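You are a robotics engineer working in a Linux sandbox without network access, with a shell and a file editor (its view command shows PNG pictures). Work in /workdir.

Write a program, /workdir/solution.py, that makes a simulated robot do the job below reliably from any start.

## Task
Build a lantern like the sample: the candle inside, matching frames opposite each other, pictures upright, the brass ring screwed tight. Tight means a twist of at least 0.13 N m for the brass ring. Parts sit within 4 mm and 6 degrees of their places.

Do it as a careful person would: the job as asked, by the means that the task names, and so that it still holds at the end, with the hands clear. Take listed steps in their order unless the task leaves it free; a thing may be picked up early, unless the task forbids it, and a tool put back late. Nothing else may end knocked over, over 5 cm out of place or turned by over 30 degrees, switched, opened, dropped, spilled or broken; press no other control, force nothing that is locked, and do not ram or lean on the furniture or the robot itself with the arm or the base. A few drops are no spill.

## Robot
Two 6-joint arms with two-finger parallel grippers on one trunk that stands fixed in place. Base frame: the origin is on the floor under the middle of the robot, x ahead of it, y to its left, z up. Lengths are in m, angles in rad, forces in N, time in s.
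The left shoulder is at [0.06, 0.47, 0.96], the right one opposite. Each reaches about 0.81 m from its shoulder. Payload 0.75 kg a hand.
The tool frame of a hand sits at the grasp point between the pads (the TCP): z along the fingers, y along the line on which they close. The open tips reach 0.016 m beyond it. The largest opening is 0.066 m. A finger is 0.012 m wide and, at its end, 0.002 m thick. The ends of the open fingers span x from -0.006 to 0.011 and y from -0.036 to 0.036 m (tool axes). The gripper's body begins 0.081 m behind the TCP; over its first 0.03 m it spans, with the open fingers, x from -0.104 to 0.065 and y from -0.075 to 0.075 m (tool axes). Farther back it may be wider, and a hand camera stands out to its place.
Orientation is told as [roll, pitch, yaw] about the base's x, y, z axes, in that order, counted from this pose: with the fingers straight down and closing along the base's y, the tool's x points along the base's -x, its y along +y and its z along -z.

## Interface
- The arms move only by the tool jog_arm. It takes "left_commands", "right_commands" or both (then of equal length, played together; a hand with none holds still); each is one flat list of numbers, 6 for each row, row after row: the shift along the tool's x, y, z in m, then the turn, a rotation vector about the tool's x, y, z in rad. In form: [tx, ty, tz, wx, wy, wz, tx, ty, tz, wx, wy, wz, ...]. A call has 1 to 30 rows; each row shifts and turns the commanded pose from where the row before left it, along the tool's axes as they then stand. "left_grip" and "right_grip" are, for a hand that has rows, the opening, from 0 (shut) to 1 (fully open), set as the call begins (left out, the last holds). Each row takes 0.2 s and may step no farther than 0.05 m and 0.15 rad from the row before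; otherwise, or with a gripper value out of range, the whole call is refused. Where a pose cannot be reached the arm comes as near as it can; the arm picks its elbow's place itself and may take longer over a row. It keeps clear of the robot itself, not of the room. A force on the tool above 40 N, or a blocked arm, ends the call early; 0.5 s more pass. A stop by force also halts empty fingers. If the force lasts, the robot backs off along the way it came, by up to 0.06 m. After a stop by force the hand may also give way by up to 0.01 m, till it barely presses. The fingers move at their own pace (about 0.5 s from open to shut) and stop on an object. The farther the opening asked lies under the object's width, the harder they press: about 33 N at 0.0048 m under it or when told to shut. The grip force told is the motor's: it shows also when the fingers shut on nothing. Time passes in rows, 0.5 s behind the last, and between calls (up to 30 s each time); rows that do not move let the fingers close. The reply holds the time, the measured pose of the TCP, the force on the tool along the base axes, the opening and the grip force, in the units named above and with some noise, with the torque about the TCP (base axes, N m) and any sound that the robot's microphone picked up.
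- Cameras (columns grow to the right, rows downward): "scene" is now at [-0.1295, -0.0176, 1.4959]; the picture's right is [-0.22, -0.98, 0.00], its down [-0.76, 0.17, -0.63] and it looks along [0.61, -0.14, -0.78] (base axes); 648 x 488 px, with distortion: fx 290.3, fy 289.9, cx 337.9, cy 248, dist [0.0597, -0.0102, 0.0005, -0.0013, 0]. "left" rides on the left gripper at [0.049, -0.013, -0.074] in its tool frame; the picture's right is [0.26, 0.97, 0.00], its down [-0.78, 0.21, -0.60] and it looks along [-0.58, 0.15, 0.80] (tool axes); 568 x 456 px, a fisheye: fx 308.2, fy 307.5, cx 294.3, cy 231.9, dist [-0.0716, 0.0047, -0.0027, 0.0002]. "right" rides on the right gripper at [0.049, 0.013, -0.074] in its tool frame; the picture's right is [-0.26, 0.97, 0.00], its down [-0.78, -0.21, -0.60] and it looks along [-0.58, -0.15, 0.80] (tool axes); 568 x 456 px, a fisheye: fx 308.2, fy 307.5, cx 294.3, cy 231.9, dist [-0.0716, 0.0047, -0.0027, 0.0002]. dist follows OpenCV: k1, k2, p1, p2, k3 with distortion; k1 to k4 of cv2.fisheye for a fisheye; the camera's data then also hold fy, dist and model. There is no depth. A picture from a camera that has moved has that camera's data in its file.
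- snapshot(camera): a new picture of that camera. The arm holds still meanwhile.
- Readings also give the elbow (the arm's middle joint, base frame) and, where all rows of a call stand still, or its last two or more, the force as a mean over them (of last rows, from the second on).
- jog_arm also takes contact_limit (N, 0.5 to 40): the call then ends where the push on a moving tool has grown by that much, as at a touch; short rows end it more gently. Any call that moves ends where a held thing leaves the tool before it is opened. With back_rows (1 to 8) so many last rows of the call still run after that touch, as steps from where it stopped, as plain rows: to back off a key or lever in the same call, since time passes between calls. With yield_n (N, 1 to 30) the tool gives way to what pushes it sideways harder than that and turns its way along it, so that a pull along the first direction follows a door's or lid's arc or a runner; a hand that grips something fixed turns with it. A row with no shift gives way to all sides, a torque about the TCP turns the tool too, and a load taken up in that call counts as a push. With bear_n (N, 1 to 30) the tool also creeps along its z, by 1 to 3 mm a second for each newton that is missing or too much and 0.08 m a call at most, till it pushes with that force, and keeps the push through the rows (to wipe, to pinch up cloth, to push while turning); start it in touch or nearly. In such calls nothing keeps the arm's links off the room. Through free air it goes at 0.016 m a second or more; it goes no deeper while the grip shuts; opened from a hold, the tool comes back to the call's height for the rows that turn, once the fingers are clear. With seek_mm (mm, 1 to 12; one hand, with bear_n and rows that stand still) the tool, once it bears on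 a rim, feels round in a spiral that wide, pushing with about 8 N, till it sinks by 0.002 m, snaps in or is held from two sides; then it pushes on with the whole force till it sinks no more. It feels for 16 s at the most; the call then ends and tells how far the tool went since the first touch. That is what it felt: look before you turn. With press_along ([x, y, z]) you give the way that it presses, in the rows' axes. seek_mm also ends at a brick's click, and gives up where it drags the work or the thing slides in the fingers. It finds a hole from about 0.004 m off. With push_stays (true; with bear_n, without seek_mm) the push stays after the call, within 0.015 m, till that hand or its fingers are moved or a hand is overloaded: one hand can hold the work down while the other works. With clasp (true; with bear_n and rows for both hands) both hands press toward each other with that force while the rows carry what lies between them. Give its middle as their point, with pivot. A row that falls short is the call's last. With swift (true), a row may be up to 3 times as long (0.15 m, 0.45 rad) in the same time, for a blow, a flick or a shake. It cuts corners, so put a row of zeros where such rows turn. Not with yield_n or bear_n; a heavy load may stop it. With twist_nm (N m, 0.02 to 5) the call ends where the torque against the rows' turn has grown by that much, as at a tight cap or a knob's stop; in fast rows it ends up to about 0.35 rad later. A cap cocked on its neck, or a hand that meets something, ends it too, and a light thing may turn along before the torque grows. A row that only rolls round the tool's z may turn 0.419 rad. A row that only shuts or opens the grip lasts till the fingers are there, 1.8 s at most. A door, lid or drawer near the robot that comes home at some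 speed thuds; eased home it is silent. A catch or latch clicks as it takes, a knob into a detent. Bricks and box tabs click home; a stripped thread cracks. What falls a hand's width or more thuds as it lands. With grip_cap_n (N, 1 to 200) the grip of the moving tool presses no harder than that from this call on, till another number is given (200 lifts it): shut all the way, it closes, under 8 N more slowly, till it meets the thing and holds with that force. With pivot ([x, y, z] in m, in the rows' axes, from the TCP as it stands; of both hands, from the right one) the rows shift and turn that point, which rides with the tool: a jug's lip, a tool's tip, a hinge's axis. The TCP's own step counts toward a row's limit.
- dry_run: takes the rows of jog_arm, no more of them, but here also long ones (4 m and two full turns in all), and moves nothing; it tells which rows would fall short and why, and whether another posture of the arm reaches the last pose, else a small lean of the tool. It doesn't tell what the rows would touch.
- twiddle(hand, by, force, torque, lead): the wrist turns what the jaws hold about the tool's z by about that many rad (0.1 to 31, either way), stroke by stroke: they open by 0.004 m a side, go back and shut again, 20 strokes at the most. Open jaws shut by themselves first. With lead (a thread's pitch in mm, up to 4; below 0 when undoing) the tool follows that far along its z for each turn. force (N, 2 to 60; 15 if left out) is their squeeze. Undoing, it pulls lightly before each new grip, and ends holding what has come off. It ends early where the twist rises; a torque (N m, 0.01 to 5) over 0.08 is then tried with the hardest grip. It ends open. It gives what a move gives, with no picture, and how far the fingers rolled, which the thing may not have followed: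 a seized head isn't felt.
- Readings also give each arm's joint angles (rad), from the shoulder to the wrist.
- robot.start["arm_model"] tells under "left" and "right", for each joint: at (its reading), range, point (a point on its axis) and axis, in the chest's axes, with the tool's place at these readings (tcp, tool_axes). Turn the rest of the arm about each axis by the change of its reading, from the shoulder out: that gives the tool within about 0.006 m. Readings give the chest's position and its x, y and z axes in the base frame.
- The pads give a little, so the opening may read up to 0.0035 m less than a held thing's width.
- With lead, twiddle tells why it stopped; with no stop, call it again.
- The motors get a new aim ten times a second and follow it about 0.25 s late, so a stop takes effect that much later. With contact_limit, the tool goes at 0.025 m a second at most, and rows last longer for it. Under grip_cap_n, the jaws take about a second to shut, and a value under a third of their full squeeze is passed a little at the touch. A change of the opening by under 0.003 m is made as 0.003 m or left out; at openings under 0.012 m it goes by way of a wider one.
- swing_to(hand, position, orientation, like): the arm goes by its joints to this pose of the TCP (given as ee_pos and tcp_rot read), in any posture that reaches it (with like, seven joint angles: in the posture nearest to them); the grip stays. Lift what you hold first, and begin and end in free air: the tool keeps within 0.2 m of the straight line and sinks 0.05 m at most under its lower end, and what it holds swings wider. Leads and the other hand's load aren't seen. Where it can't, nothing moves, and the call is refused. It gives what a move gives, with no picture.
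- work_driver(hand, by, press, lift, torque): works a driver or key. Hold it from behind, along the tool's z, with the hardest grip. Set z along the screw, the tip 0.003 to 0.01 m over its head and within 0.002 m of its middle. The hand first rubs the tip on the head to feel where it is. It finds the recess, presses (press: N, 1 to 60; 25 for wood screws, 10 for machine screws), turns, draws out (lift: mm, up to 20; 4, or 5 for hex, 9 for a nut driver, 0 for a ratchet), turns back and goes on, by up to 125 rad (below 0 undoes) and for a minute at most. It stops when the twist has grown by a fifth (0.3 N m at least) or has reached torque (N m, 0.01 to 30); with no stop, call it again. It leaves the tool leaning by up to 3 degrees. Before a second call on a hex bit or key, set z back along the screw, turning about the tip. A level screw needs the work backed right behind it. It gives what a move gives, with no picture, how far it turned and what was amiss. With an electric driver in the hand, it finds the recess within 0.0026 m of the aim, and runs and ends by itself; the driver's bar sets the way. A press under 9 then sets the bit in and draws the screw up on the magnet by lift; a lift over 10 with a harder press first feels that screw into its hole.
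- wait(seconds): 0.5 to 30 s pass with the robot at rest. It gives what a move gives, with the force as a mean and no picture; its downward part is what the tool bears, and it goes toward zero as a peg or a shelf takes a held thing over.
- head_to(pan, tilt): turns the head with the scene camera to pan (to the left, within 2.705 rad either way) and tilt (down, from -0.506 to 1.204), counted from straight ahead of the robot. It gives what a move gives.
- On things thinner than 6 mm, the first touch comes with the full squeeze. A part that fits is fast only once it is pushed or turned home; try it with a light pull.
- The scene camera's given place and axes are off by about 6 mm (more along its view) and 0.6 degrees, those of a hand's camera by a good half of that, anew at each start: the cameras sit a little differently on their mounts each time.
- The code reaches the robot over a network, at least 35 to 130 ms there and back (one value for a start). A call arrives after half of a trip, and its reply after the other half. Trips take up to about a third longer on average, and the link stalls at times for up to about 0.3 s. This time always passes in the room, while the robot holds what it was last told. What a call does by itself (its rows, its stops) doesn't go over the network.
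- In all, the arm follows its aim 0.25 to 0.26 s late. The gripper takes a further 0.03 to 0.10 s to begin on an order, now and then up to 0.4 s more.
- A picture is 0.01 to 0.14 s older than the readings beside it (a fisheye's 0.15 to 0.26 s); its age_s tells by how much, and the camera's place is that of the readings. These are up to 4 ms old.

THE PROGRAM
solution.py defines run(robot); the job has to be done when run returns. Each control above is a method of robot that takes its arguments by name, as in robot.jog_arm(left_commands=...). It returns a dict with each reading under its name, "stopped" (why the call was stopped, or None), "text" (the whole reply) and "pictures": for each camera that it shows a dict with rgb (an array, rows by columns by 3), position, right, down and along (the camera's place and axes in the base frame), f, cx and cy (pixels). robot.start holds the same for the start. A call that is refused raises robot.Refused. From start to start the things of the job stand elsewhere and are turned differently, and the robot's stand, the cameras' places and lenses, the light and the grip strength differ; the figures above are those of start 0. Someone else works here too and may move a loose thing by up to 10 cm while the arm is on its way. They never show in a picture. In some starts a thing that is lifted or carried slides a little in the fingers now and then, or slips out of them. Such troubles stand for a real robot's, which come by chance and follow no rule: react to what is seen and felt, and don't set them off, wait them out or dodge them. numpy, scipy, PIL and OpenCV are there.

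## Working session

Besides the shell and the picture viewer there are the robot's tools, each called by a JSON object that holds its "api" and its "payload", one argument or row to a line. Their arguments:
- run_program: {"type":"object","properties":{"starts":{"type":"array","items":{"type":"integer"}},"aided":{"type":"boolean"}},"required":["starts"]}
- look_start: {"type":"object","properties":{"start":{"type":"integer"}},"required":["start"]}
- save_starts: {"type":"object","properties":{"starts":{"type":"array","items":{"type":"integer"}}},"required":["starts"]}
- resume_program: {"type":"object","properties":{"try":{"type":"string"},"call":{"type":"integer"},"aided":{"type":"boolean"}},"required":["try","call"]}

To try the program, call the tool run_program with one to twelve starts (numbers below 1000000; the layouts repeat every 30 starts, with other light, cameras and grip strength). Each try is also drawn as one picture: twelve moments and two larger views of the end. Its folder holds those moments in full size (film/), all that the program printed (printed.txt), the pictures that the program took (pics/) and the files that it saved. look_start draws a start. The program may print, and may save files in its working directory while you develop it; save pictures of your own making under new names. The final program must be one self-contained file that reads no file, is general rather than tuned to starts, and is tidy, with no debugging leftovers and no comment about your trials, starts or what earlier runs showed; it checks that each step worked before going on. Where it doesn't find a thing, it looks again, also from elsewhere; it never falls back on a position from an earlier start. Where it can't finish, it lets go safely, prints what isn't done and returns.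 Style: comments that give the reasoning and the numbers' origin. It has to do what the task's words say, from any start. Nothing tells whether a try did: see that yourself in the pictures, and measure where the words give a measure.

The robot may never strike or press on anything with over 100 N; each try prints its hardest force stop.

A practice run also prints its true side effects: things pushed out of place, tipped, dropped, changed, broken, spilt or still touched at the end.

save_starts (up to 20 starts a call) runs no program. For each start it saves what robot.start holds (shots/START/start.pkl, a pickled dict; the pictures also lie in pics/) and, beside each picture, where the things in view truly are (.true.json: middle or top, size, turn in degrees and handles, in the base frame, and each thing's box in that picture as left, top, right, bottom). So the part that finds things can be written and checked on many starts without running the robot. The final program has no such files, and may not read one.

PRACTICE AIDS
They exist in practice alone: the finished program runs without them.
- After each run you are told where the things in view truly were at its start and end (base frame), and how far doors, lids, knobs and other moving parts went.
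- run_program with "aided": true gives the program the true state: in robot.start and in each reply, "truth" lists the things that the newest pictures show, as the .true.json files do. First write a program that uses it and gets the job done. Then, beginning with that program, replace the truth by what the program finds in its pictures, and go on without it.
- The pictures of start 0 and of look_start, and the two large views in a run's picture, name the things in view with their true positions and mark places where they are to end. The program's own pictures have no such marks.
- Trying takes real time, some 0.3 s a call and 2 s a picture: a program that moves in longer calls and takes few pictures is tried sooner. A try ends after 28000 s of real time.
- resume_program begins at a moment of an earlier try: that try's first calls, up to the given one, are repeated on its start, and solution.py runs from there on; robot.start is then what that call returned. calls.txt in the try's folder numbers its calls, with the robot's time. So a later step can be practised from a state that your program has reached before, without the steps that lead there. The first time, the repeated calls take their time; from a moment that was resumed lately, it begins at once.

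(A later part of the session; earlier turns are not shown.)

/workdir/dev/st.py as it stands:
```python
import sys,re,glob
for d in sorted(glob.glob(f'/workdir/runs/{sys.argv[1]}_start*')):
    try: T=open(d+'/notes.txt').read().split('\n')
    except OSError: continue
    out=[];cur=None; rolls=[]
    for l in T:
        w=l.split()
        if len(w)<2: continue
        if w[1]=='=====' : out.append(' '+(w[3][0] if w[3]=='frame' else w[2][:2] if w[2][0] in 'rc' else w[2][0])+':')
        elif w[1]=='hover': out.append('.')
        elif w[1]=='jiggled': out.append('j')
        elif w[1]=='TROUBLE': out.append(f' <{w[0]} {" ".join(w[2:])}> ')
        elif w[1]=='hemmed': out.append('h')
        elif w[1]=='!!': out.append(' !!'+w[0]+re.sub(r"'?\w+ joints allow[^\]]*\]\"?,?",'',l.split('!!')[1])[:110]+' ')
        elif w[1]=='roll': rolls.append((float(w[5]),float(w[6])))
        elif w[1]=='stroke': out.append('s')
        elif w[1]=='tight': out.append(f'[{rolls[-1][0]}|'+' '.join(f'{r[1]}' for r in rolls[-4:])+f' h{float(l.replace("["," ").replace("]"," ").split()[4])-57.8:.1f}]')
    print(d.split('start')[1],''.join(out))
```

{"api": "run_program", "payload": {
  "starts": [100,101,102,103,104,105,106,107,108,109,110,111]
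}}

```text
start 100: the program ran to its end; ended at 1270 s after 876 calls; force stops 0; side effects: none; picture: runs/021_start100/film.png
truly, at the start (base frame, m): lantern base middle [0.491, -0.02, 0.763], turned -84.0 degrees; square post middle [0.386, 0.142, 0.815], turned -78.0 degrees; tree frame middle [0.367, 0.233, 0.814], turned -78.0 degrees; square post middle [0.436, 0.153, 0.815], turned -78.0 degrees; tree frame middle [0.417, 0.244, 0.814], turned -78.0 degrees; square post middle [0.487, 0.163, 0.815], turned -78.0 degrees; star frame middle [0.468, 0.254, 0.814], turned -78.0 degrees; square post middle [0.538, 0.174, 0.815], turned -78.0 degrees; star frame middle [0.519, 0.265, 0.814], turned -78.0 degrees; cream candle middle [0.481, -0.178, 0.786], turned -173.0 degrees; lantern roof middle [0.419, -0.298, 0.789], turned -91.0 degrees; brass ring middle [0.398, -0.168, 0.764], turned -133.0 degrees; lantern parts tray middle [0.42, -0.258, 0.755], turned -91.0 degrees; masking tape scrap middle [0.576, -0.268, 0.751], turned 131.0 degrees; slotted board middle [0.45, 0.215, 0.759], turned -78.0 degrees; sample lantern middle [0.471, -0.487, 0.877], turned -92.0 degrees
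truly, at the end (base frame, m): lantern base middle [0.368, 0.013, 0.763], turned -99.0 degrees; tree frame middle [0.36, -0.036, 0.821], turned -9.0 degrees; square post middle [0.311, -0.028, 0.822], turned -99.0 degrees; tree frame middle [0.376, 0.063, 0.821], turned -9.0 degrees; square post middle [0.425, 0.055, 0.822], turned -9.0 degrees; star frame middle [0.418, 0.006, 0.821], turned -99.0 degrees; square post middle [0.327, 0.07, 0.822], turned 171.0 degrees; star frame middle [0.319, 0.021, 0.821], turned -99.0 degrees; cream candle middle [0.368, 0.014, 0.794], turned -150.0 degrees; lantern roof middle [0.368, 0.013, 0.905], turned -9.0 degrees; brass ring middle [0.368, 0.013, 0.954], turned 67.0 degrees; sample lantern middle [0.471, -0.487, 0.877], turned -92.0 degrees; lantern parts tray middle [0.416, -0.265, 0.755], turned -93.0 degrees; slotted board middle [0.45, 0.215, 0.759], turned -78.0 degrees; masking tape scrap middle [0.576, -0.268, 0.751], turned 131.0 degrees; masking tape scrap middle [0.593, 0.271, 0.752], turned -155.0 degrees
truly, parts that move: lower right frame tab turns from 0 (shut) to 100 (open) degrees: -0 at the start, -0 to -0 on the way, -0 at the end; bottom left frame tab turns from 0 (shut) to 100 (open) degrees: 92 at the start, 92 to 92 on the way, 92 at the end; bottom right frame tab turns from 0 (shut) to 100 (open) degrees: -0 at the start, -0 to -0 on the way, -0 at the end; lower left frame tab turns from 0 (shut) to 100 (open) degrees: 92 at the start, 92 to 92 on the way, 92 at the end
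Trying again: the right arm was stopped on its way.

start 101: the program ran to its end; ended at 1262 s after 849 calls; force stops 0; side effects: none; picture: runs/021_start101/film.png
truly, at the start (base frame, m): lantern base middle [0.381, -0.034, 0.763], turned 155.0 degrees; square post middle [0.327, 0.114, 0.815], turned -81.0 degrees; tree frame middle [0.313, 0.206, 0.814], turned -81.0 degrees; square post middle [0.378, 0.122, 0.815], turned -81.0 degrees; tree frame middle [0.364, 0.214, 0.814], turned -81.0 degrees; square post middle [0.43, 0.13, 0.815], turned -81.0 degrees; star frame middle [0.415, 0.222, 0.814], turned -81.0 degrees; square post middle [0.481, 0.138, 0.815], turned -81.0 degrees; star frame middle [0.467, 0.23, 0.814], turned -81.0 degrees; cream candle middle [0.392, -0.19, 0.786], turned 102.0 degrees; lantern roof middle [0.377, -0.329, 0.789], turned -89.0 degrees; brass ring middle [0.334, -0.205, 0.78], turned -89.0 degrees; lantern parts tray middle [0.376, -0.289, 0.755], turned -89.0 degrees; slotted board middle [0.395, 0.183, 0.759], turned -81.0 degrees; masking tape scrap middle [0.526, -0.318, 0.751], turned 131.0 degrees; sample lantern middle [0.39, -0.522, 0.877], turned -92.0 degrees
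truly, at the end (base frame, m): lantern base middle [0.308, -0.014, 0.763], turned 170.0 degrees; square post middle [0.349, -0.073, 0.822], turned -101.0 degrees; tree frame middle [0.299, -0.064, 0.821], turned -10.0 degrees; square post middle [0.25, -0.055, 0.822], turned -101.0 degrees; tree frame middle [0.318, 0.035, 0.821], turned -10.0 degrees; square post middle [0.367, 0.025, 0.822], turned -101.0 degrees; star frame middle [0.357, -0.023, 0.821], turned -101.0 degrees; square post middle [0.268, 0.045, 0.822], turned -101.0 degrees; star frame middle [0.259, -0.005, 0.821], turned -101.0 degrees; cream candle middle [0.308, -0.014, 0.794], turned 122.0 degrees; lantern roof middle [0.308, -0.014, 0.905], turned -10.0 degrees; brass ring middle [0.308, -0.014, 0.954], turned 60.0 degrees; sample lantern middle [0.39, -0.522, 0.877], turned -92.0 degrees; lantern parts tray middle [0.373, -0.303, 0.755], turned -91.0 degrees; slotted board middle [0.395, 0.183, 0.759], turned -81.0 degrees; masking tape scrap middle [0.526, -0.318, 0.751], turned 131.0 degrees
truly, parts that move: bottom right frame tab turns from 0 (shut) to 100 (open) degrees: -0 at the start, -0 to -0 on the way, -0 at the end; bottom left frame tab turns from 0 (shut) to 100 (open) degrees: 92 at the start, 92 to 92 on the way, 92 at the end; lower right frame tab turns from 0 (shut) to 100 (open) degrees: -0 at the start, -0 to -0 on the way, -0 at the end; lower left frame tab turns from 0 (shut) to 100 (open) degrees: 92 at the start, 92 to 92 on the way, 92 at the end
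Trying again: the views of the base disagree.
Trying again: the views of the base disagree.
Trying again: the white frame does not sit in its place.

start 102: the program ran to its end; ended at 1168 s after 818 calls; force stops 0; side effects: none; picture: runs/021_start102/film.png
truly, at the start (base frame, m): lantern base middle [0.43, -0.089, 0.763], turned -8.0 degrees; square post middle [0.382, 0.084, 0.815], turned -89.0 degrees; tree frame middle [0.38, 0.177, 0.814], turned -89.0 degrees; square post middle [0.434, 0.085, 0.815], turned -89.0 degrees; tree frame middle [0.432, 0.178, 0.814], turned -89.0 degrees; square post middle [0.486, 0.087, 0.815], turned -89.0 degrees; star frame middle [0.484, 0.18, 0.814], turned -89.0 degrees; square post middle [0.538, 0.088, 0.815], turned -89.0 degrees; star frame middle [0.536, 0.181, 0.814], turned -89.0 degrees; cream candle middle [0.485, -0.274, 0.786], turned -93.0 degrees; lantern roof middle [0.439, -0.397, 0.789], turned -93.0 degrees; brass ring middle [0.433, -0.285, 0.764], turned 133.0 degrees; slotted board middle [0.459, 0.144, 0.759], turned -89.0 degrees; lantern parts tray middle [0.441, -0.357, 0.755], turned -93.0 degrees
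truly, at the end (base frame, m): lantern base middle [0.392, -0.042, 0.763], turned -10.0 degrees; tree frame middle [0.383, -0.091, 0.821], turned -10.0 degrees; square post middle [0.333, -0.082, 0.822], turned -100.0 degrees; tree frame middle [0.401, 0.007, 0.821], turned -10.0 degrees; square post middle [0.45, -0.002, 0.822], turned -100.0 degrees; star frame middle [0.442, -0.051, 0.821], turned -100.0 degrees; square post middle [0.352, 0.016, 0.822], turned 169.0 degrees; star frame middle [0.343, -0.033, 0.821], turned -100.0 degrees; cream candle middle [0.392, -0.042, 0.794], turned -73.0 degrees; lantern roof middle [0.393, -0.042, 0.905], turned -11.0 degrees; brass ring middle [0.393, -0.042, 0.954], turned 66.0 degrees; lantern parts tray middle [0.436, -0.374, 0.755], turned -98.0 degrees; sample lantern middle [0.427, -0.613, 0.877], turned -110.0 degrees; slotted board middle [0.458, 0.144, 0.759], turned -88.0 degrees; masking tape scrap middle [0.576, -0.368, 0.751], turned 131.0 degrees
truly, parts that move: bottom right frame tab turns from 0 (shut) to 100 (open) degrees: -0 at the start, -0 to -0 on the way, -0 at the end; bottom left frame tab turns from 0 (shut) to 100 (open) degrees: 92 at the start, 92 to 92 on the way, 92 at the end; lower left frame tab turns from 0 (shut) to 100 (open) degrees: 92 at the start, 92 to 92 on the way, 92 at the end; upper left frame tab turns from 0 (shut) to 100 (open) degrees: -0 at the start, -0 to -0 on the way, -0 at the end

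start 103: the program ran to its end; ended at 1180 s after 797 calls; force stops 0; side effects: none; picture: runs/021_start103/film.png
truly, at the start (base frame, m): lantern base middle [0.32, -0.055, 0.763], turned 81.0 degrees; square post middle [0.257, 0.107, 0.815], turned -90.0 degrees; tree frame middle [0.258, 0.2, 0.814], turned -90.0 degrees; square post middle [0.309, 0.107, 0.815], turned -90.0 degrees; tree frame middle [0.31, 0.2, 0.814], turned -90.0 degrees; square post middle [0.361, 0.106, 0.815], turned -90.0 degrees; star frame middle [0.362, 0.199, 0.814], turned -90.0 degrees; square post middle [0.413, 0.106, 0.815], turned -90.0 degrees; star frame middle [0.414, 0.199, 0.814], turned -90.0 degrees; cream candle middle [0.355, -0.221, 0.786], turned -116.0 degrees; lantern roof middle [0.346, -0.341, 0.789], turned -93.0 degrees; brass ring middle [0.283, -0.201, 0.764], turned 135.0 degrees; slotted board middle [0.335, 0.165, 0.759], turned -90.0 degrees; lantern parts tray middle [0.348, -0.301, 0.755], turned -93.0 degrees; masking tape scrap middle [0.476, -0.318, 0.751], turned 131.0 degrees; masking tape scrap middle [0.493, 0.221, 0.752], turned -155.0 degrees
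truly, at the end (base frame, m): lantern base middle [0.275, -0.014, 0.763], turned 81.0 degrees; square post middle [0.316, -0.072, 0.822], turned -99.0 degrees; tree frame middle [0.267, -0.064, 0.821], turned -9.0 degrees; square post middle [0.217, -0.055, 0.822], turned -99.0 degrees; tree frame middle [0.283, 0.035, 0.821], turned -10.0 degrees; square post middle [0.333, 0.027, 0.822], turned -99.0 degrees; star frame middle [0.325, -0.022, 0.821], turned -99.0 degrees; square post middle [0.234, 0.043, 0.822], turned -99.0 degrees; star frame middle [0.226, -0.006, 0.821], turned -99.0 degrees; cream candle middle [0.275, -0.015, 0.794], turned -97.0 degrees; lantern roof middle [0.275, -0.013, 0.905], turned -9.0 degrees; brass ring middle [0.275, -0.013, 0.954], turned -116.0 degrees; lantern parts tray middle [0.342, -0.3, 0.755], turned -94.0 degrees; sample lantern middle [0.352, -0.548, 0.877], turned -73.0 degrees; slotted board middle [0.335, 0.165, 0.759], turned -90.0 degrees; masking tape scrap middle [0.476, -0.318, 0.751], turned 131.0 degrees
truly, parts that move: lower left frame tab turns from 0 (shut) to 100 (open) degrees: 92 at the start, 92 to 92 on the way, 92 at the end; bottom right frame tab turns from 0 (shut) to 100 (open) degrees: -0 at the start, -0 to -0 on the way, -0 at the end; bottom left frame tab turns from 0 (shut) to 100 (open) degrees: 92 at the start, 92 to 92 on the way, 92 at the end

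start 104: the program ran to its end; ended at 1142 s after 786 calls; force stops 0; side effects: none; picture: runs/021_start104/film.png
truly, at the start (base frame, m): lantern base middle [0.479, 0.037, 0.763], turned 33.0 degrees; square post middle [0.385, 0.194, 0.815], turned -86.0 degrees; tree frame middle [0.379, 0.286, 0.814], turned -86.0 degrees; square post middle [0.437, 0.197, 0.815], turned -86.0 degrees; tree frame middle [0.431, 0.29, 0.814], turned -86.0 degrees; square post middle [0.489, 0.201, 0.815], turned -86.0 degrees; star frame middle [0.483, 0.293, 0.814], turned -86.0 degrees; square post middle [0.541, 0.204, 0.815], turned -86.0 degrees; star frame middle [0.535, 0.297, 0.814], turned -86.0 degrees; cream candle middle [0.439, -0.131, 0.786], turned -164.0 degrees; lantern roof middle [0.431, -0.249, 0.789], turned -90.0 degrees; brass ring middle [0.391, -0.124, 0.78], turned -90.0 degrees; slotted board middle [0.459, 0.257, 0.759], turned -86.0 degrees; masking tape scrap middle [0.593, 0.271, 0.752], turned -155.0 degrees; lantern parts tray middle [0.431, -0.209, 0.755], turned -90.0 degrees; masking tape strip middle [0.682, 0.413, 0.762], its own corners [[0.618, 0.441, 0.75], [0.745, 0.431, 0.751], [0.745, 0.431, 0.774], [0.618, 0.441, 0.773]], 17% lying open
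truly, at the end (base frame, m): lantern base middle [0.402, 0.041, 0.763], turned -8.0 degrees; square post middle [0.445, -0.016, 0.822], turned -98.0 degrees; tree frame middle [0.379, 0.286, 0.814], turned -86.0 degrees; square post middle [0.345, -0.001, 0.822], turned 172.0 degrees; tree frame middle [0.431, 0.29, 0.814], turned -86.0 degrees; square post middle [0.458, 0.084, 0.822], turned -98.0 degrees; star frame middle [0.45, 0.213, 0.774], turned -66.0 degrees; square post middle [0.359, 0.097, 0.822], turned -98.0 degrees; star frame middle [0.535, 0.297, 0.814], turned -86.0 degrees; cream candle middle [0.403, 0.041, 0.794], turned -157.0 degrees; lantern roof middle [0.442, -0.258, 0.789], turned -92.0 degrees; brass ring middle [0.442, -0.258, 0.838], turned -12.0 degrees; sample lantern middle [0.469, -0.508, 0.877], turned -91.0 degrees; lantern parts tray middle [0.425, -0.211, 0.755], turned -91.0 degrees; masking tape scrap middle [0.576, -0.268, 0.751], turned 131.0 degrees
truly, parts that move: bottom right frame tab turns from 0 (shut) to 100 (open) degrees: -0 at the start, -0 to -0 on the way, -0 at the end; lower right frame tab turns from 0 (shut) to 100 (open) degrees: -0 at the start, -0 to -0 on the way, -0 at the end; bottom left frame tab turns from 0 (shut) to 100 (open) degrees: 92 at the start, 92 to 92 on the way, 92 at the end; lower left frame tab turns from 0 (shut) to 100 (open) degrees: 92 at the start, 92 to 92 on the way, 92 at the end
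Trying again: the green frame does not sit in its place.
Trying again: the green frame has slipped out.
Trying again: the green frame is not to be seen.
Trying again: the green frame is not to be seen.
Trying again: the green frame is not to be seen.
TROUBLE the green frame is not to be seen

start 105: the program ran to its end; ended at 1606 s after 1066 calls; force stops 1, the hardest at 40 N; side effects: lantern pane3 is still touched; picture: runs/021_start105/film.png
truly, at the start (base frame, m): lantern base middle [0.332, 0.008, 0.763], turned 77.0 degrees; square post middle [0.256, 0.171, 0.815], turned -94.0 degrees; tree frame middle [0.262, 0.263, 0.814], turned -94.0 degrees; square post middle [0.308, 0.167, 0.815], turned -94.0 degrees; tree frame middle [0.314, 0.26, 0.814], turned -94.0 degrees; square post middle [0.36, 0.164, 0.815], turned -94.0 degrees; star frame middle [0.366, 0.256, 0.814], turned -94.0 degrees; square post middle [0.411, 0.16, 0.815], turned -94.0 degrees; star frame middle [0.418, 0.253, 0.814], turned -94.0 degrees; cream candle middle [0.371, -0.173, 0.786], turned -50.0 degrees; lantern roof middle [0.357, -0.286, 0.789], turned -88.0 degrees; brass ring middle [0.312, -0.163, 0.78], turned -88.0 degrees; slotted board middle [0.337, 0.223, 0.759], turned -94.0 degrees; masking tape scrap middle [0.493, 0.271, 0.752], turned -155.0 degrees; lantern parts tray middle [0.355, -0.246, 0.755], turned -88.0 degrees; masking tape scrap middle [0.476, -0.268, 0.751], turned 131.0 degrees
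truly, at the end (base frame, m): lantern base middle [0.267, 0.038, 0.763], turned 80.0 degrees; square post middle [0.308, -0.02, 0.822], turned -100.0 degrees; tree frame middle [0.258, -0.011, 0.821], turned -10.0 degrees; square post middle [0.209, -0.002, 0.822], turned -101.0 degrees; tree frame middle [0.276, 0.087, 0.821], turned -10.0 degrees; square post middle [0.325, 0.078, 0.822], turned 168.0 degrees; star frame middle [0.317, 0.03, 0.821], turned -100.0 degrees; square post middle [0.227, 0.097, 0.822], turned 170.0 degrees; star frame middle [0.199, 0.049, 0.818], turned -90.0 degrees; cream candle middle [0.267, 0.038, 0.794], turned -30.0 degrees; lantern roof middle [0.267, 0.039, 0.905], turned -10.0 degrees; brass ring middle [0.267, 0.039, 0.954], turned 60.0 degrees; sample lantern middle [0.366, -0.508, 0.877], turned -107.0 degrees; lantern parts tray middle [0.35, -0.245, 0.755], turned -89.0 degrees; slotted board middle [0.338, 0.223, 0.759], turned -94.0 degrees; masking tape scrap middle [0.476, -0.268, 0.751], turned 131.0 degrees
truly, parts that move: bottom left frame tab turns from 0 (shut) to 100 (open) degrees: 92 at the start, 92 to 92 on the way, 92 at the end; bottom right frame tab turns from 0 (shut) to 100 (open) degrees: -0 at the start, -0 to -0 on the way, -0 at the end; lower right frame tab turns from 0 (shut) to 100 (open) degrees: -0 at the start, -0 to -0 on the way, -0 at the end; lower left frame tab turns from 0 (shut) to 100 (open) degrees: 92 at the start, 92 to 92 on the way, 92 at the end
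Trying again: the right arm was stopped on its way.
Trying again: the right arm was stopped on its way.
Trying again: the roof does not go in.

start 106: the program ran to its end; ended at 1227 s after 853 calls; force stops 0; side effects: none; picture: runs/021_start106/film.png
truly, at the start (base frame, m): lantern base middle [0.37, -0.063, 0.763], turned -18.0 degrees; square post middle [0.274, 0.102, 0.815], turned -95.0 degrees; tree frame middle [0.282, 0.195, 0.814], turned -95.0 degrees; square post middle [0.326, 0.097, 0.815], turned -95.0 degrees; tree frame middle [0.334, 0.19, 0.814], turned -95.0 degrees; square post middle [0.378, 0.093, 0.815], turned -95.0 degrees; star frame middle [0.386, 0.185, 0.814], turned -95.0 degrees; square post middle [0.43, 0.088, 0.815], turned -95.0 degrees; star frame middle [0.438, 0.181, 0.814], turned -95.0 degrees; cream candle middle [0.388, -0.221, 0.786], turned -93.0 degrees; lantern roof middle [0.341, -0.343, 0.789], turned -93.0 degrees; brass ring middle [0.315, -0.204, 0.764], turned -83.0 degrees; slotted board middle [0.357, 0.153, 0.759], turned -95.0 degrees; lantern parts tray middle [0.344, -0.303, 0.755], turned -93.0 degrees; masking tape scrap middle [0.493, 0.221, 0.752], turned -155.0 degrees; masking tape scrap middle [0.476, -0.318, 0.751], turned 131.0 degrees
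truly, at the end (base frame, m): lantern base middle [0.279, -0.02, 0.763], turned -11.0 degrees; square post middle [0.319, -0.078, 0.822], turned -101.0 degrees; tree frame middle [0.27, -0.07, 0.821], turned -11.0 degrees; square post middle [0.221, -0.06, 0.822], turned -101.0 degrees; tree frame middle [0.288, 0.029, 0.821], turned -10.0 degrees; square post middle [0.337, 0.02, 0.822], turned 169.0 degrees; star frame middle [0.328, -0.03, 0.821], turned -100.0 degrees; square post middle [0.239, 0.038, 0.822], turned 170.0 degrees; star frame middle [0.229, -0.011, 0.821], turned -101.0 degrees; cream candle middle [0.279, -0.021, 0.794], turned -59.0 degrees; lantern roof middle [0.279, -0.021, 0.905], turned -10.0 degrees; brass ring middle [0.279, -0.021, 0.954], turned 62.0 degrees; lantern parts tray middle [0.338, -0.302, 0.755], turned -94.0 degrees; sample lantern middle [0.36, -0.567, 0.877], turned -104.0 degrees; masking tape scrap middle [0.476, -0.318, 0.751], turned 131.0 degrees; slotted board middle [0.358, 0.153, 0.759], turned -95.0 degrees
truly, parts that move: lower left frame tab turns from 0 (shut) to 100 (open) degrees: 92 at the start, 92 to 92 on the way, 92 at the end; bottom right frame tab turns from 0 (shut) to 100 (open) degrees: -0 at the start, -0 to -0 on the way, -0 at the end; lower right frame tab turns from 0 (shut) to 100 (open) degrees: -0 at the start, -0 to -0 on the way, -0 at the end; bottom left frame tab turns from 0 (shut) to 100 (open) degrees: 92 at the start, 92 to 92 on the way, 92 at the end; upper left frame tab turns from 0 (shut) to 100 (open) degrees: -0 at the start, -0 to -0 on the way, -0 at the end
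Trying again: the jaws have missed the ring.
Trying again: the green frame does not sit in its place.

start 107: the program ran to its end; ended at 1204 s after 856 calls; force stops 0; side effects: none; picture: runs/021_start107/film.png
truly, at the start (base frame, m): lantern base middle [0.343, -0.103, 0.763], turned 107.0 degrees; square post middle [0.272, 0.085, 0.815], turned -81.0 degrees; tree frame middle [0.257, 0.177, 0.814], turned -81.0 degrees; square post middle [0.323, 0.093, 0.815], turned -81.0 degrees; tree frame middle [0.309, 0.185, 0.814], turned -81.0 degrees; square post middle [0.375, 0.101, 0.815], turned -81.0 degrees; star frame middle [0.36, 0.193, 0.814], turned -81.0 degrees; square post middle [0.426, 0.109, 0.815], turned -81.0 degrees; star frame middle [0.412, 0.201, 0.814], turned -81.0 degrees; cream candle middle [0.383, -0.277, 0.786], turned -87.0 degrees; lantern roof middle [0.349, -0.404, 0.789], turned -87.0 degrees; brass ring middle [0.321, -0.26, 0.766], turned -163.0 degrees; slotted board middle [0.34, 0.154, 0.759], turned -81.0 degrees; lantern parts tray middle [0.347, -0.364, 0.755], turned -87.0 degrees; masking tape scrap middle [0.493, 0.171, 0.752], turned -155.0 degrees; masking tape scrap middle [0.476, -0.368, 0.751], turned 131.0 degrees
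truly, at the end (base frame, m): lantern base middle [0.264, -0.034, 0.763], turned 81.0 degrees; square post middle [0.305, -0.091, 0.822], turned -99.0 degrees; tree frame middle [0.256, -0.083, 0.821], turned -9.0 degrees; square post middle [0.207, -0.075, 0.822], turned -100.0 degrees; tree frame middle [0.273, 0.015, 0.821], turned -9.0 degrees; square post middle [0.322, 0.007, 0.822], turned -99.0 degrees; star frame middle [0.314, -0.042, 0.821], turned -100.0 degrees; square post middle [0.224, 0.023, 0.822], turned -99.0 degrees; star frame middle [0.215, -0.026, 0.821], turned -99.0 degrees; cream candle middle [0.264, -0.035, 0.794], turned -52.0 degrees; lantern roof middle [0.265, -0.033, 0.905], turned -9.0 degrees; brass ring middle [0.265, -0.033, 0.954], turned 57.0 degrees; lantern parts tray middle [0.343, -0.363, 0.755], turned -88.0 degrees; slotted board middle [0.34, 0.154, 0.759], turned -81.0 degrees; masking tape scrap middle [0.476, -0.368, 0.751], turned 131.0 degrees; sample lantern middle [0.393, -0.629, 0.877], turned -88.0 degrees
truly, parts that move: lower left frame tab turns from 0 (shut) to 100 (open) degrees: 92 at the start, 92 to 92 on the way, 92 at the end; bottom right frame tab turns from 0 (shut) to 100 (open) degrees: -0 at the start, -0 to -0 on the way, -0 at the end; lower right frame tab turns from 0 (shut) to 100 (open) degrees: -0 at the start, -0 to -0 on the way, -0 at the end; bottom left frame tab turns from 0 (shut) to 100 (open) degrees: 92 at the start, 92 to 92 on the way, 92 at the end

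start 108: the program ran to its end; ended at 984 s after 644 calls; force stops 0; side effects: lantern candle is still touched; picture: runs/021_start108/film.png
truly, at the start (base frame, m): lantern base middle [0.345, 0.052, 0.763], turned 164.0 degrees; square post middle [0.283, 0.215, 0.815], turned -86.0 degrees; tree frame middle [0.276, 0.308, 0.814], turned -86.0 degrees; square post middle [0.334, 0.219, 0.815], turned -86.0 degrees; tree frame middle [0.328, 0.311, 0.814], turned -86.0 degrees; square post middle [0.386, 0.222, 0.815], turned -86.0 degrees; star frame middle [0.38, 0.315, 0.814], turned -86.0 degrees; square post middle [0.438, 0.226, 0.815], turned -86.0 degrees; star frame middle [0.432, 0.318, 0.814], turned -86.0 degrees; cream candle middle [0.317, -0.123, 0.786], turned -91.0 degrees; lantern roof middle [0.331, -0.259, 0.789], turned -87.0 degrees; brass ring middle [0.247, -0.137, 0.766], turned -49.0 degrees; masking tape scrap middle [0.493, 0.321, 0.752], turned -155.0 degrees; lantern parts tray middle [0.329, -0.219, 0.755], turned -87.0 degrees; slotted board middle [0.356, 0.278, 0.759], turned -86.0 degrees; masking tape strip middle [0.582, 0.463, 0.762], its own corners [[0.518, 0.492, 0.75], [0.645, 0.482, 0.751], [0.645, 0.482, 0.774], [0.518, 0.492, 0.773]], 17% lying open
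truly, at the end (base frame, m): lantern base middle [0.273, 0.033, 0.763], turned 170.0 degrees; square post middle [0.283, 0.215, 0.815], turned -86.0 degrees; tree frame middle [0.276, 0.308, 0.814], turned -86.0 degrees; square post middle [0.334, 0.219, 0.815], turned -86.0 degrees; tree frame middle [0.328, 0.311, 0.814], turned -86.0 degrees; square post middle [0.386, 0.222, 0.815], turned -86.0 degrees; star frame middle [0.38, 0.315, 0.814], turned -86.0 degrees; square post middle [0.438, 0.226, 0.815], turned -86.0 degrees; star frame middle [0.432, 0.318, 0.814], turned -86.0 degrees; cream candle middle [0.273, 0.041, 0.836], turned -89.0 degrees; lantern roof middle [0.331, -0.259, 0.789], turned -87.0 degrees; brass ring middle [0.247, -0.136, 0.766], turned -49.0 degrees; slotted board middle [0.356, 0.278, 0.759], turned -86.0 degrees; lantern parts tray middle [0.329, -0.219, 0.755], turned -87.0 degrees; masking tape scrap middle [0.476, -0.218, 0.751], turned 131.0 degrees; backing board middle [0.666, 0.009, 0.762], turned -72.0 degrees
truly, parts that move: upper left frame tab turns from 0 (shut) to 100 (open) degrees: -0 at the start, -0 to -0 on the way, -0 at the end; bottom left frame tab turns from 0 (shut) to 100 (open) degrees: 92 at the start, 92 to 92 on the way, 92 at the end
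Trying again: the candle does not sit in its place.
Trying again: the candle does not go in.
Trying again: the candle does not go in.
Trying again: the candle does not go in.
Trying again: the candle does not go in.
TROUBLE the candle does not go in

start 109: the program ran to its end; ended at 1274 s after 862 calls; force stops 0; side effects: none; picture: runs/021_start109/film.png
truly, at the start (base frame, m): lantern base middle [0.363, 0.076, 0.763], turned 112.0 degrees; square post middle [0.29, 0.238, 0.815], turned -87.0 degrees; tree frame middle [0.285, 0.331, 0.814], turned -87.0 degrees; square post middle [0.342, 0.241, 0.815], turned -87.0 degrees; tree frame middle [0.337, 0.334, 0.814], turned -87.0 degrees; square post middle [0.394, 0.244, 0.815], turned -87.0 degrees; star frame middle [0.389, 0.337, 0.814], turned -87.0 degrees; square post middle [0.445, 0.247, 0.815], turned -87.0 degrees; star frame middle [0.44, 0.34, 0.814], turned -87.0 degrees; cream candle middle [0.384, -0.178, 0.786], turned -21.0 degrees; lantern roof middle [0.359, -0.299, 0.789], turned -93.0 degrees; brass ring middle [0.298, -0.19, 0.764], turned 46.0 degrees; slotted board middle [0.365, 0.3, 0.759], turned -87.0 degrees; lantern parts tray middle [0.361, -0.259, 0.755], turned -93.0 degrees; masking tape scrap middle [0.493, 0.271, 0.752], turned -155.0 degrees; masking tape scrap middle [0.476, -0.268, 0.751], turned 131.0 degrees
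truly, at the end (base frame, m): lantern base middle [0.297, 0.046, 0.763], turned 83.0 degrees; tree frame middle [0.291, -0.004, 0.821], turned -7.0 degrees; square post middle [0.241, 0.003, 0.822], turned 173.0 degrees; tree frame middle [0.304, 0.096, 0.821], turned -8.0 degrees; square post middle [0.353, 0.089, 0.822], turned -97.0 degrees; star frame middle [0.347, 0.039, 0.821], turned -97.0 degrees; square post middle [0.254, 0.103, 0.822], turned 173.0 degrees; star frame middle [0.248, 0.053, 0.821], turned -97.0 degrees; cream candle middle [0.298, 0.046, 0.794], turned 0.0 degrees; lantern roof middle [0.297, 0.047, 0.905], turned -7.0 degrees; brass ring middle [0.297, 0.047, 0.954], turned 67.0 degrees; sample lantern middle [0.34, -0.514, 0.877], turned -58.0 degrees; slotted board middle [0.365, 0.3, 0.759], turned -87.0 degrees; lantern parts tray middle [0.355, -0.261, 0.755], turned -93.0 degrees; masking tape scrap middle [0.476, -0.268, 0.751], turned 131.0 degrees; masking tape scrap middle [0.493, 0.271, 0.752], turned -155.0 degrees
truly, parts that move: bottom left frame tab turns from 0 (shut) to 100 (open) degrees: 92 at the start, 92 to 92 on the way, 92 at the end; lower left frame tab turns from 0 (shut) to 100 (open) degrees: 92 at the start, 92 to 92 on the way, 92 at the end; bottom right frame tab turns from 0 (shut) to 100 (open) degrees: -0 at the start, -0 to -0 on the way, -0 at the end
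Trying again: the jaws have missed the base.
Trying again: the base is not where it was.

start 110: the program ran to its end; ended at 1105 s after 773 calls; force stops 0; side effects: none; picture: runs/021_start110/film.png
truly, at the start (base frame, m): lantern base middle [0.475, -0.059, 0.763], turned -102.0 degrees; square post middle [0.412, 0.099, 0.815], turned -87.0 degrees; tree frame middle [0.407, 0.192, 0.814], turned -87.0 degrees; square post middle [0.464, 0.101, 0.815], turned -87.0 degrees; tree frame middle [0.459, 0.194, 0.814], turned -87.0 degrees; square post middle [0.516, 0.104, 0.815], turned -87.0 degrees; star frame middle [0.511, 0.197, 0.814], turned -87.0 degrees; square post middle [0.568, 0.107, 0.815], turned -87.0 degrees; star frame middle [0.563, 0.2, 0.814], turned -87.0 degrees; cream candle middle [0.525, -0.237, 0.786], turned 119.0 degrees; lantern roof middle [0.489, -0.346, 0.789], turned -94.0 degrees; brass ring middle [0.44, -0.21, 0.764], turned -99.0 degrees; lantern parts tray middle [0.492, -0.306, 0.755], turned -94.0 degrees
truly, at the end (base frame, m): lantern base middle [0.42, -0.028, 0.763], turned -98.0 degrees; tree frame middle [0.414, -0.078, 0.821], turned -8.0 degrees; square post middle [0.364, -0.071, 0.822], turned 172.0 degrees; tree frame middle [0.428, 0.021, 0.821], turned -8.0 degrees; square post middle [0.477, 0.014, 0.822], turned -98.0 degrees; star frame middle [0.47, -0.036, 0.821], turned -98.0 degrees; square post middle [0.378, 0.029, 0.822], turned 172.0 degrees; star frame middle [0.371, -0.021, 0.821], turned -98.0 degrees; cream candle middle [0.421, -0.028, 0.794], turned 140.0 degrees; lantern roof middle [0.421, -0.028, 0.905], turned -8.0 degrees; brass ring middle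 [0.421, -0.028, 0.954], turned 75.0 degrees; lantern parts tray middle [0.487, -0.307, 0.755], turned -94.0 degrees; sample lantern middle [0.529, -0.552, 0.877], turned -94.0 degrees; slotted board middle [0.487, 0.161, 0.759], turned -87.0 degrees
truly, parts that move: lower right frame tab turns from 0 (shut) to 100 (open) degrees: -0 at the start, -0 to -0 on the way, -0 at the end; bottom right frame tab turns from 0 (shut) to 100 (open) degrees: -0 at the start, -0 to -0 on the way, -0 at the end; bottom left frame tab turns from 0 (shut) to 100 (open) degrees: 92 at the start, 92 to 92 on the way, 92 at the end; lower left frame tab turns from 0 (shut) to 100 (open) degrees: 92 at the start, 92 to 92 on the way, 92 at the end

start 111: the program ran to its end; ended at 1238 s after 828 calls; force stops 0; side effects: none; picture: runs/021_start111/film.png
truly, at the start (base frame, m): lantern base middle [0.348, -0.087, 0.763], turned -15.0 degrees; square post middle [0.266, 0.058, 0.815], turned -83.0 degrees; tree frame middle [0.254, 0.15, 0.814], turned -83.0 degrees; square post middle [0.318, 0.065, 0.815], turned -83.0 degrees; tree frame middle [0.306, 0.157, 0.814], turned -83.0 degrees; square post middle [0.369, 0.071, 0.815], turned -83.0 degrees; star frame middle [0.357, 0.164, 0.814], turned -83.0 degrees; square post middle [0.421, 0.078, 0.815], turned -83.0 degrees; star frame middle [0.409, 0.17, 0.814], turned -83.0 degrees; cream candle middle [0.408, -0.284, 0.786], turned -5.0 degrees; lantern roof middle [0.335, -0.384, 0.789], turned -97.0 degrees; brass ring middle [0.311, -0.255, 0.78], turned -97.0 degrees; lantern parts tray middle [0.34, -0.345, 0.755], turned -97.0 degrees; masking tape scrap middle [0.476, -0.368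, 0.751], turned 131.0 degrees; slotted board middle [0.336, 0.126, 0.759], turned -83.0 degrees; craft spatula middle [0.676, -0.194, 0.77], turned 26.0 degrees
truly, at the end (base frame, m): lantern base middle [0.261, -0.067, 0.763], turned -10.0 degrees; square post middle [0.301, -0.124, 0.822], turned -100.0 degrees; tree frame middle [0.252, -0.116, 0.821], turned 170.0 degrees; square post middle [0.202, -0.106, 0.822], turned -100.0 degrees; tree frame middle [0.27, -0.018, 0.821], turned -10.0 degrees; square post middle [0.319, -0.026, 0.822], turned -100.0 degrees; star frame middle [0.31, -0.076, 0.821], turned -100.0 degrees; square post middle [0.221, -0.008, 0.822], turned -100.0 degrees; star frame middle [0.212, -0.057, 0.821], turned -100.0 degrees; cream candle middle [0.261, -0.067, 0.794], turned 30.0 degrees; lantern roof middle [0.26, -0.065, 0.905], turned -11.0 degrees; brass ring middle [0.26, -0.065, 0.954], turned 63.0 degrees; lantern parts tray middle [0.333, -0.348, 0.755], turned -99.0 degrees; masking tape scrap middle [0.476, -0.368, 0.751], turned 131.0 degrees; slotted board middle [0.336, 0.126, 0.759], turned -83.0 degrees; sample lantern middle [0.389, -0.629, 0.877], turned -88.0 degrees
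truly, parts that move: upper left frame tab turns from 0 (shut) to 100 (open) degrees: -0 at the start, -0 to -0 on the way, -0 at the end; bottom right frame tab turns from 0 (shut) to 100 (open) degrees: -0 at the start, -0 to -0 on the way, -0 at the end; bottom left frame tab turns from 0 (shut) to 100 (open) degrees: 92 at the start, 92 to 92 on the way, 92 at the end; lower right frame tab turns from 0 (shut) to 100 (open) degrees: -0 at the start, -0 to -0 on the way, -0 at the end; lower left frame tab turns from 0 (shut) to 100 (open) degrees: 92 at the start, 92 to 92 on the way, 92 at the end
```

```bash
cd /workdir; cp -r src bak/src_021
python3 dev/st.py 021 | cut -c1-420
```

```text
100  ca:.jj.j. ri:.sssss !![362] jog_arm [" 'stopped in row 1 (right hand): the held thing left the tool; the commanded pose is now the measur  <[362] the right arm was stopped on its way> sss[-0.01|0.03 0.12 0.21 0.36 h-0.1] p:.j p:. p:.j. p:. f:. f:.j.jj.j. f:.j f:.j.j. ro:.
101  <[52] the views of the base disagree>  <[75] the views of the base disagree>  ca:..ssssssss[0.04|0.08 0.15 0.22 0.36 h-1.5] p:. p:. p:. p:. f:. f:. <[658] the white frame does not sit in its place>  f:.j f:. f:.j.j. ro:.j
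102  ca:. ri:.ssssssss[0.11|0.19 0.23 0.32 0.88 h-0.0] p:. p:.j p:. p:. f:. f:. f:.j f:.j.j.j.j. ro:.j
103  ca:. ri:.ssssssss[0.0|0.16 0.25 0.22 0.52 h-1.0] p:. p:.j p:. p:. f:. f:. f:. f:.jj.j.j. ro:.
104  ca:..ssssssss[-0.01|0.06 0.12 0.15 0.31 h0.1] p:. p:.j p:. p:. f:.j.j.jj <[594] the green frame does not sit in its place>  f:h.jj.j.j.jj.j.jj.j.j <[725] the green frame has slipped out> h !![731] jog_arm [" 'heard: thud']  <[748] the green frame is not to be seen>  <[767] the green frame is not to be seen>  <[786] the green frame is not to be seen> 
105  ca:. !![137] jog_arm [" 'stopped in row 3 (right hand): the held thing left the tool; the commanded pose is now the measur  <[137] the right arm was stopped on its way> .ssssss !![335] jog_arm [" 'stops so far: 1, the hardest at 40 N', 'stopped in row 1 (right hand): the force on the tool pass  <[337] the right arm was stopped on its way> ss[-0.05|0.01 0.17 0.2 0.32 h-2.0] p:.j.j.j.j.j.j. p:. p:. p:. f:.jj.jj. f
106  ca:. ri:.sssssss <[396] the jaws have missed the ring> s[0.0|0.12 0.16 0.23 0.38 h-1.3] p:. p:. p:. p:. f:. f:.j. f:. f:.jj.j.jj <[779] the green frame does not sit in its place>  f:. ro:.
107  ca:. ri:.ssssssss[0.01|0.02 0.08 0.18 0.62 h0.1] p:. p:. p:. p:. f:. f:. f:. f:.j.jj.j.jj.jj.jj.j. ro:.
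108  ca:.j <[118] the candle does not sit in its place>  ca:.j.j.j.j.j.j.j.j.j.j <[255] the candle does not go in> .j.j.j.j.j.j.j.j.j.j <[384] the candle does not go in> .j.j.j.j.j.j.j.j.j.j <[514] the candle does not go in> .j.j.j.j.j.jj.j.j.j.j <[644] the candle does not go in> 
109  <[80] the jaws have missed the base>  <[86] the base is not where it was>  ca:.j ri: ri:.ssssssss[-0.07|0.0 0.07 0.17 0.38 h-0.0] p:. p:. p:. p:. f:.j.j.j.jj. f:. f:. f:. ro:.j
110 h ca:.j ri:.ssssssss[-0.04|0.13 0.23 0.3 0.45 h-0.3] p:. p:. p:.j p:. f:. f:. f:. f:.j ro:.
111  ca:..ssssssss[0.0|0.06 0.19 0.23 0.48 h-1.1] p:. p:. p:. p:. f:. f:.jj f:. f:.j.jj.j.j.j.j.j. ro:.
```

```bash
cd /workdir && awk '/===== green frame/{f=1} f' runs/021_start104/notes.txt | head -50 | cut -c1-210
```

```text
[523] ===== green frame left tilt 15 -2
[528] match board 0.68 [ 0.23 -0.14  0.21 -7.72  1.08 -0.41]
[528] match green frame 0.75 [ 0.26 -0.07  0.   -0.79 -0.92  0.93]
[531] take miss [-0.74 -0.01 -0.66 -4.38 -0.78  4.05]
[532] width 0.0109 32.6
[533] lifted [ 0.33 -0.55 -0.29] [ 0.1  0.  -4.4]
[539] sight 0.82 [-0.3   0.02 -0.12 -1.27  1.7  -8.76] 0.83 [-0.77  0.44 -0.09  3.77 -1.1  -0.89] [-1.07 -0.78  0.12]
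[546] sight 0.79 [ 0.14  0.01 -0.32 -0.23 -1.57 -0.96] 0.82 [ 0.07 -0.4   0.44  2.8   0.16 -1.43] [-1.27 -0.03 -0.31]
[549] between [  0.85   0.7   33.38   1.32  -5.41 213.25]
[555] sight 0.6 [-4.18  1.59  1.11 18.39 35.4   4.43] 0.79 [ 0.31  0.61  0.36  4.16 -0.04 -1.01] [-0.45 -0.29  0.96]
[558] hover 0 [-1.02 -0.71  1.93 -6.68  0.53  0.51]
[559] try [  3.31   2.84   0.72  10.02 -11.42   5.96]
[561] jiggled [  3.29   0.81   0.32   7.2  -11.06   5.48]
[566] sight 0.65 [-3.41 -0.59  0.12 -3.9  37.69 -3.71] 0.81 [ 0.28 -0.21 -0.09  3.65 -1.03 -1.17] [-0.53 -0.07  0.71]
[569] hover 1 [ 0.58 -1.09  1.15  1.41 -2.67  1.61]
[570] try [ 1.74  0.09  0.57  4.89 -6.73  2.36]
[572] jiggled [ 3.66 -1.03 -0.32  6.08 -9.7  -2.79]
[577] sight 0.64 [-3.32  0.38  1.04  1.05 27.34  4.1 ] 0.81 [-0.23  0.36  0.12  4.72 -0.77  0.71] [-0.29 -0.52  0.86]
[580] hover 2 [ 0.62 -0.22  2.1  -1.05  2.83 -1.27]
[581] try [ 1.03  2.82 -1.82  2.01 -4.71  3.07]
[582] try [ 0.76  4.73 -2.3   6.3  -6.71  5.06]
[584] jiggled [-5.48  5.97 -6.62  5.56  1.56  8.64]
[585] try [-5.37  7.21 -6.81  9.45 -0.21  9.21]
[587] jiggled [ -3.72   2.11 -13.95  -3.18  -1.14   9.05]
[594] sight 0.67 [  12.27    0.8     0.39  -12.07 -172.34   -4.21] 0.55 [ 0.3  -0.63 -0.57  5.78 -0.17 -2.85] [-5.22 -1.49 -7.43]
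[594] final [  11.49    0.52    1.    -11.23 -173.41   -1.42]
[594] TROUBLE the green frame does not sit in its place
[598] ===== green frame left tilt 20 -2
[602] match green frame 0.79 [ 6.44  2.41 -3.62 13.02  0.38  7.01]
[605] take miss [ 0.24  0.14 -1.09 -6.07 -4.18  3.01]
[606] width 0.0089 32.8
[607] lifted [ 0.83  0.26 -0.86] [-1.1  0.2 -5.1]
[607] hemmed in
[614] sight 0.68 [-12.38  -2.42  10.72 -26.14   4.95  -7.88] 0.71 [-1.02 -0.52  0.41  1.09  2.02  2.75] [-0.2   0.18 -0.14]
[621] sight 0.6 [-0.13  0.07 -0.01  0.07 -5.56 -2.68] 0.76 [0.12 0.97 0.47 2.99 0.56 1.75] [-0.1   0.1   0.18]
[624] between [ -0.51   1.05  29.85   4.84   2.6  208.2 ]
[630] sight 0.6 [-2.42  0.04  0.4   3.92 20.89  0.98] 0.72 [ 0.78 -0.6  -1.07 -1.84  2.61 -1.44] [-0.55  0.71  1.51]
[633] hover 0 [ 0.74 -1.35  2.86 -3.13  0.99 -3.3 ]
[634] try [  3.46   0.78   0.36   1.96 -13.52   5.23]
[636] jiggled [ 2.5  -0.69 -1.25  1.25 -7.27  1.97]
[637] try [  3.1    1.89  -2.04   5.55 -15.08   0.8 ]
[639] jiggled [  3.24   1.04  -3.06   3.54 -15.39   8.17]
[644] sight 0.52 [-5.15 -0.4   5.78  0.53 49.09 -2.73] 0.8 [ 0.28  0.62  0.79  0.93 -1.83 -0.22] [0.38 0.06 1.63]
[647] hover 1 [-1.28 -2.7   1.8  -4.53  2.82  0.4 ]
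[648] try [  0.78   3.42  -0.34   7.91 -12.12   0.86]
[650] jiggled [ -0.01   3.14  -1.63   4.86 -11.48   7.46]
[655] sight 0.6 [  0.95  -1.11   1.34 -11.74 -22.52  -0.91] 0.79 [-0.18  0.01  0.03  1.34 -1.1  -0.85] [2.15 0.48 2.38]
[658] hover 2 [ 1.73 -0.62  0.81 -0.57 -1.59  1.66]
[659] try [ 1.3   1.99 -0.46  0.78 -5.2   1.21]
[661] jiggled [ 0.13  2.9  -1.56  1.93 -6.34 11.06]
```

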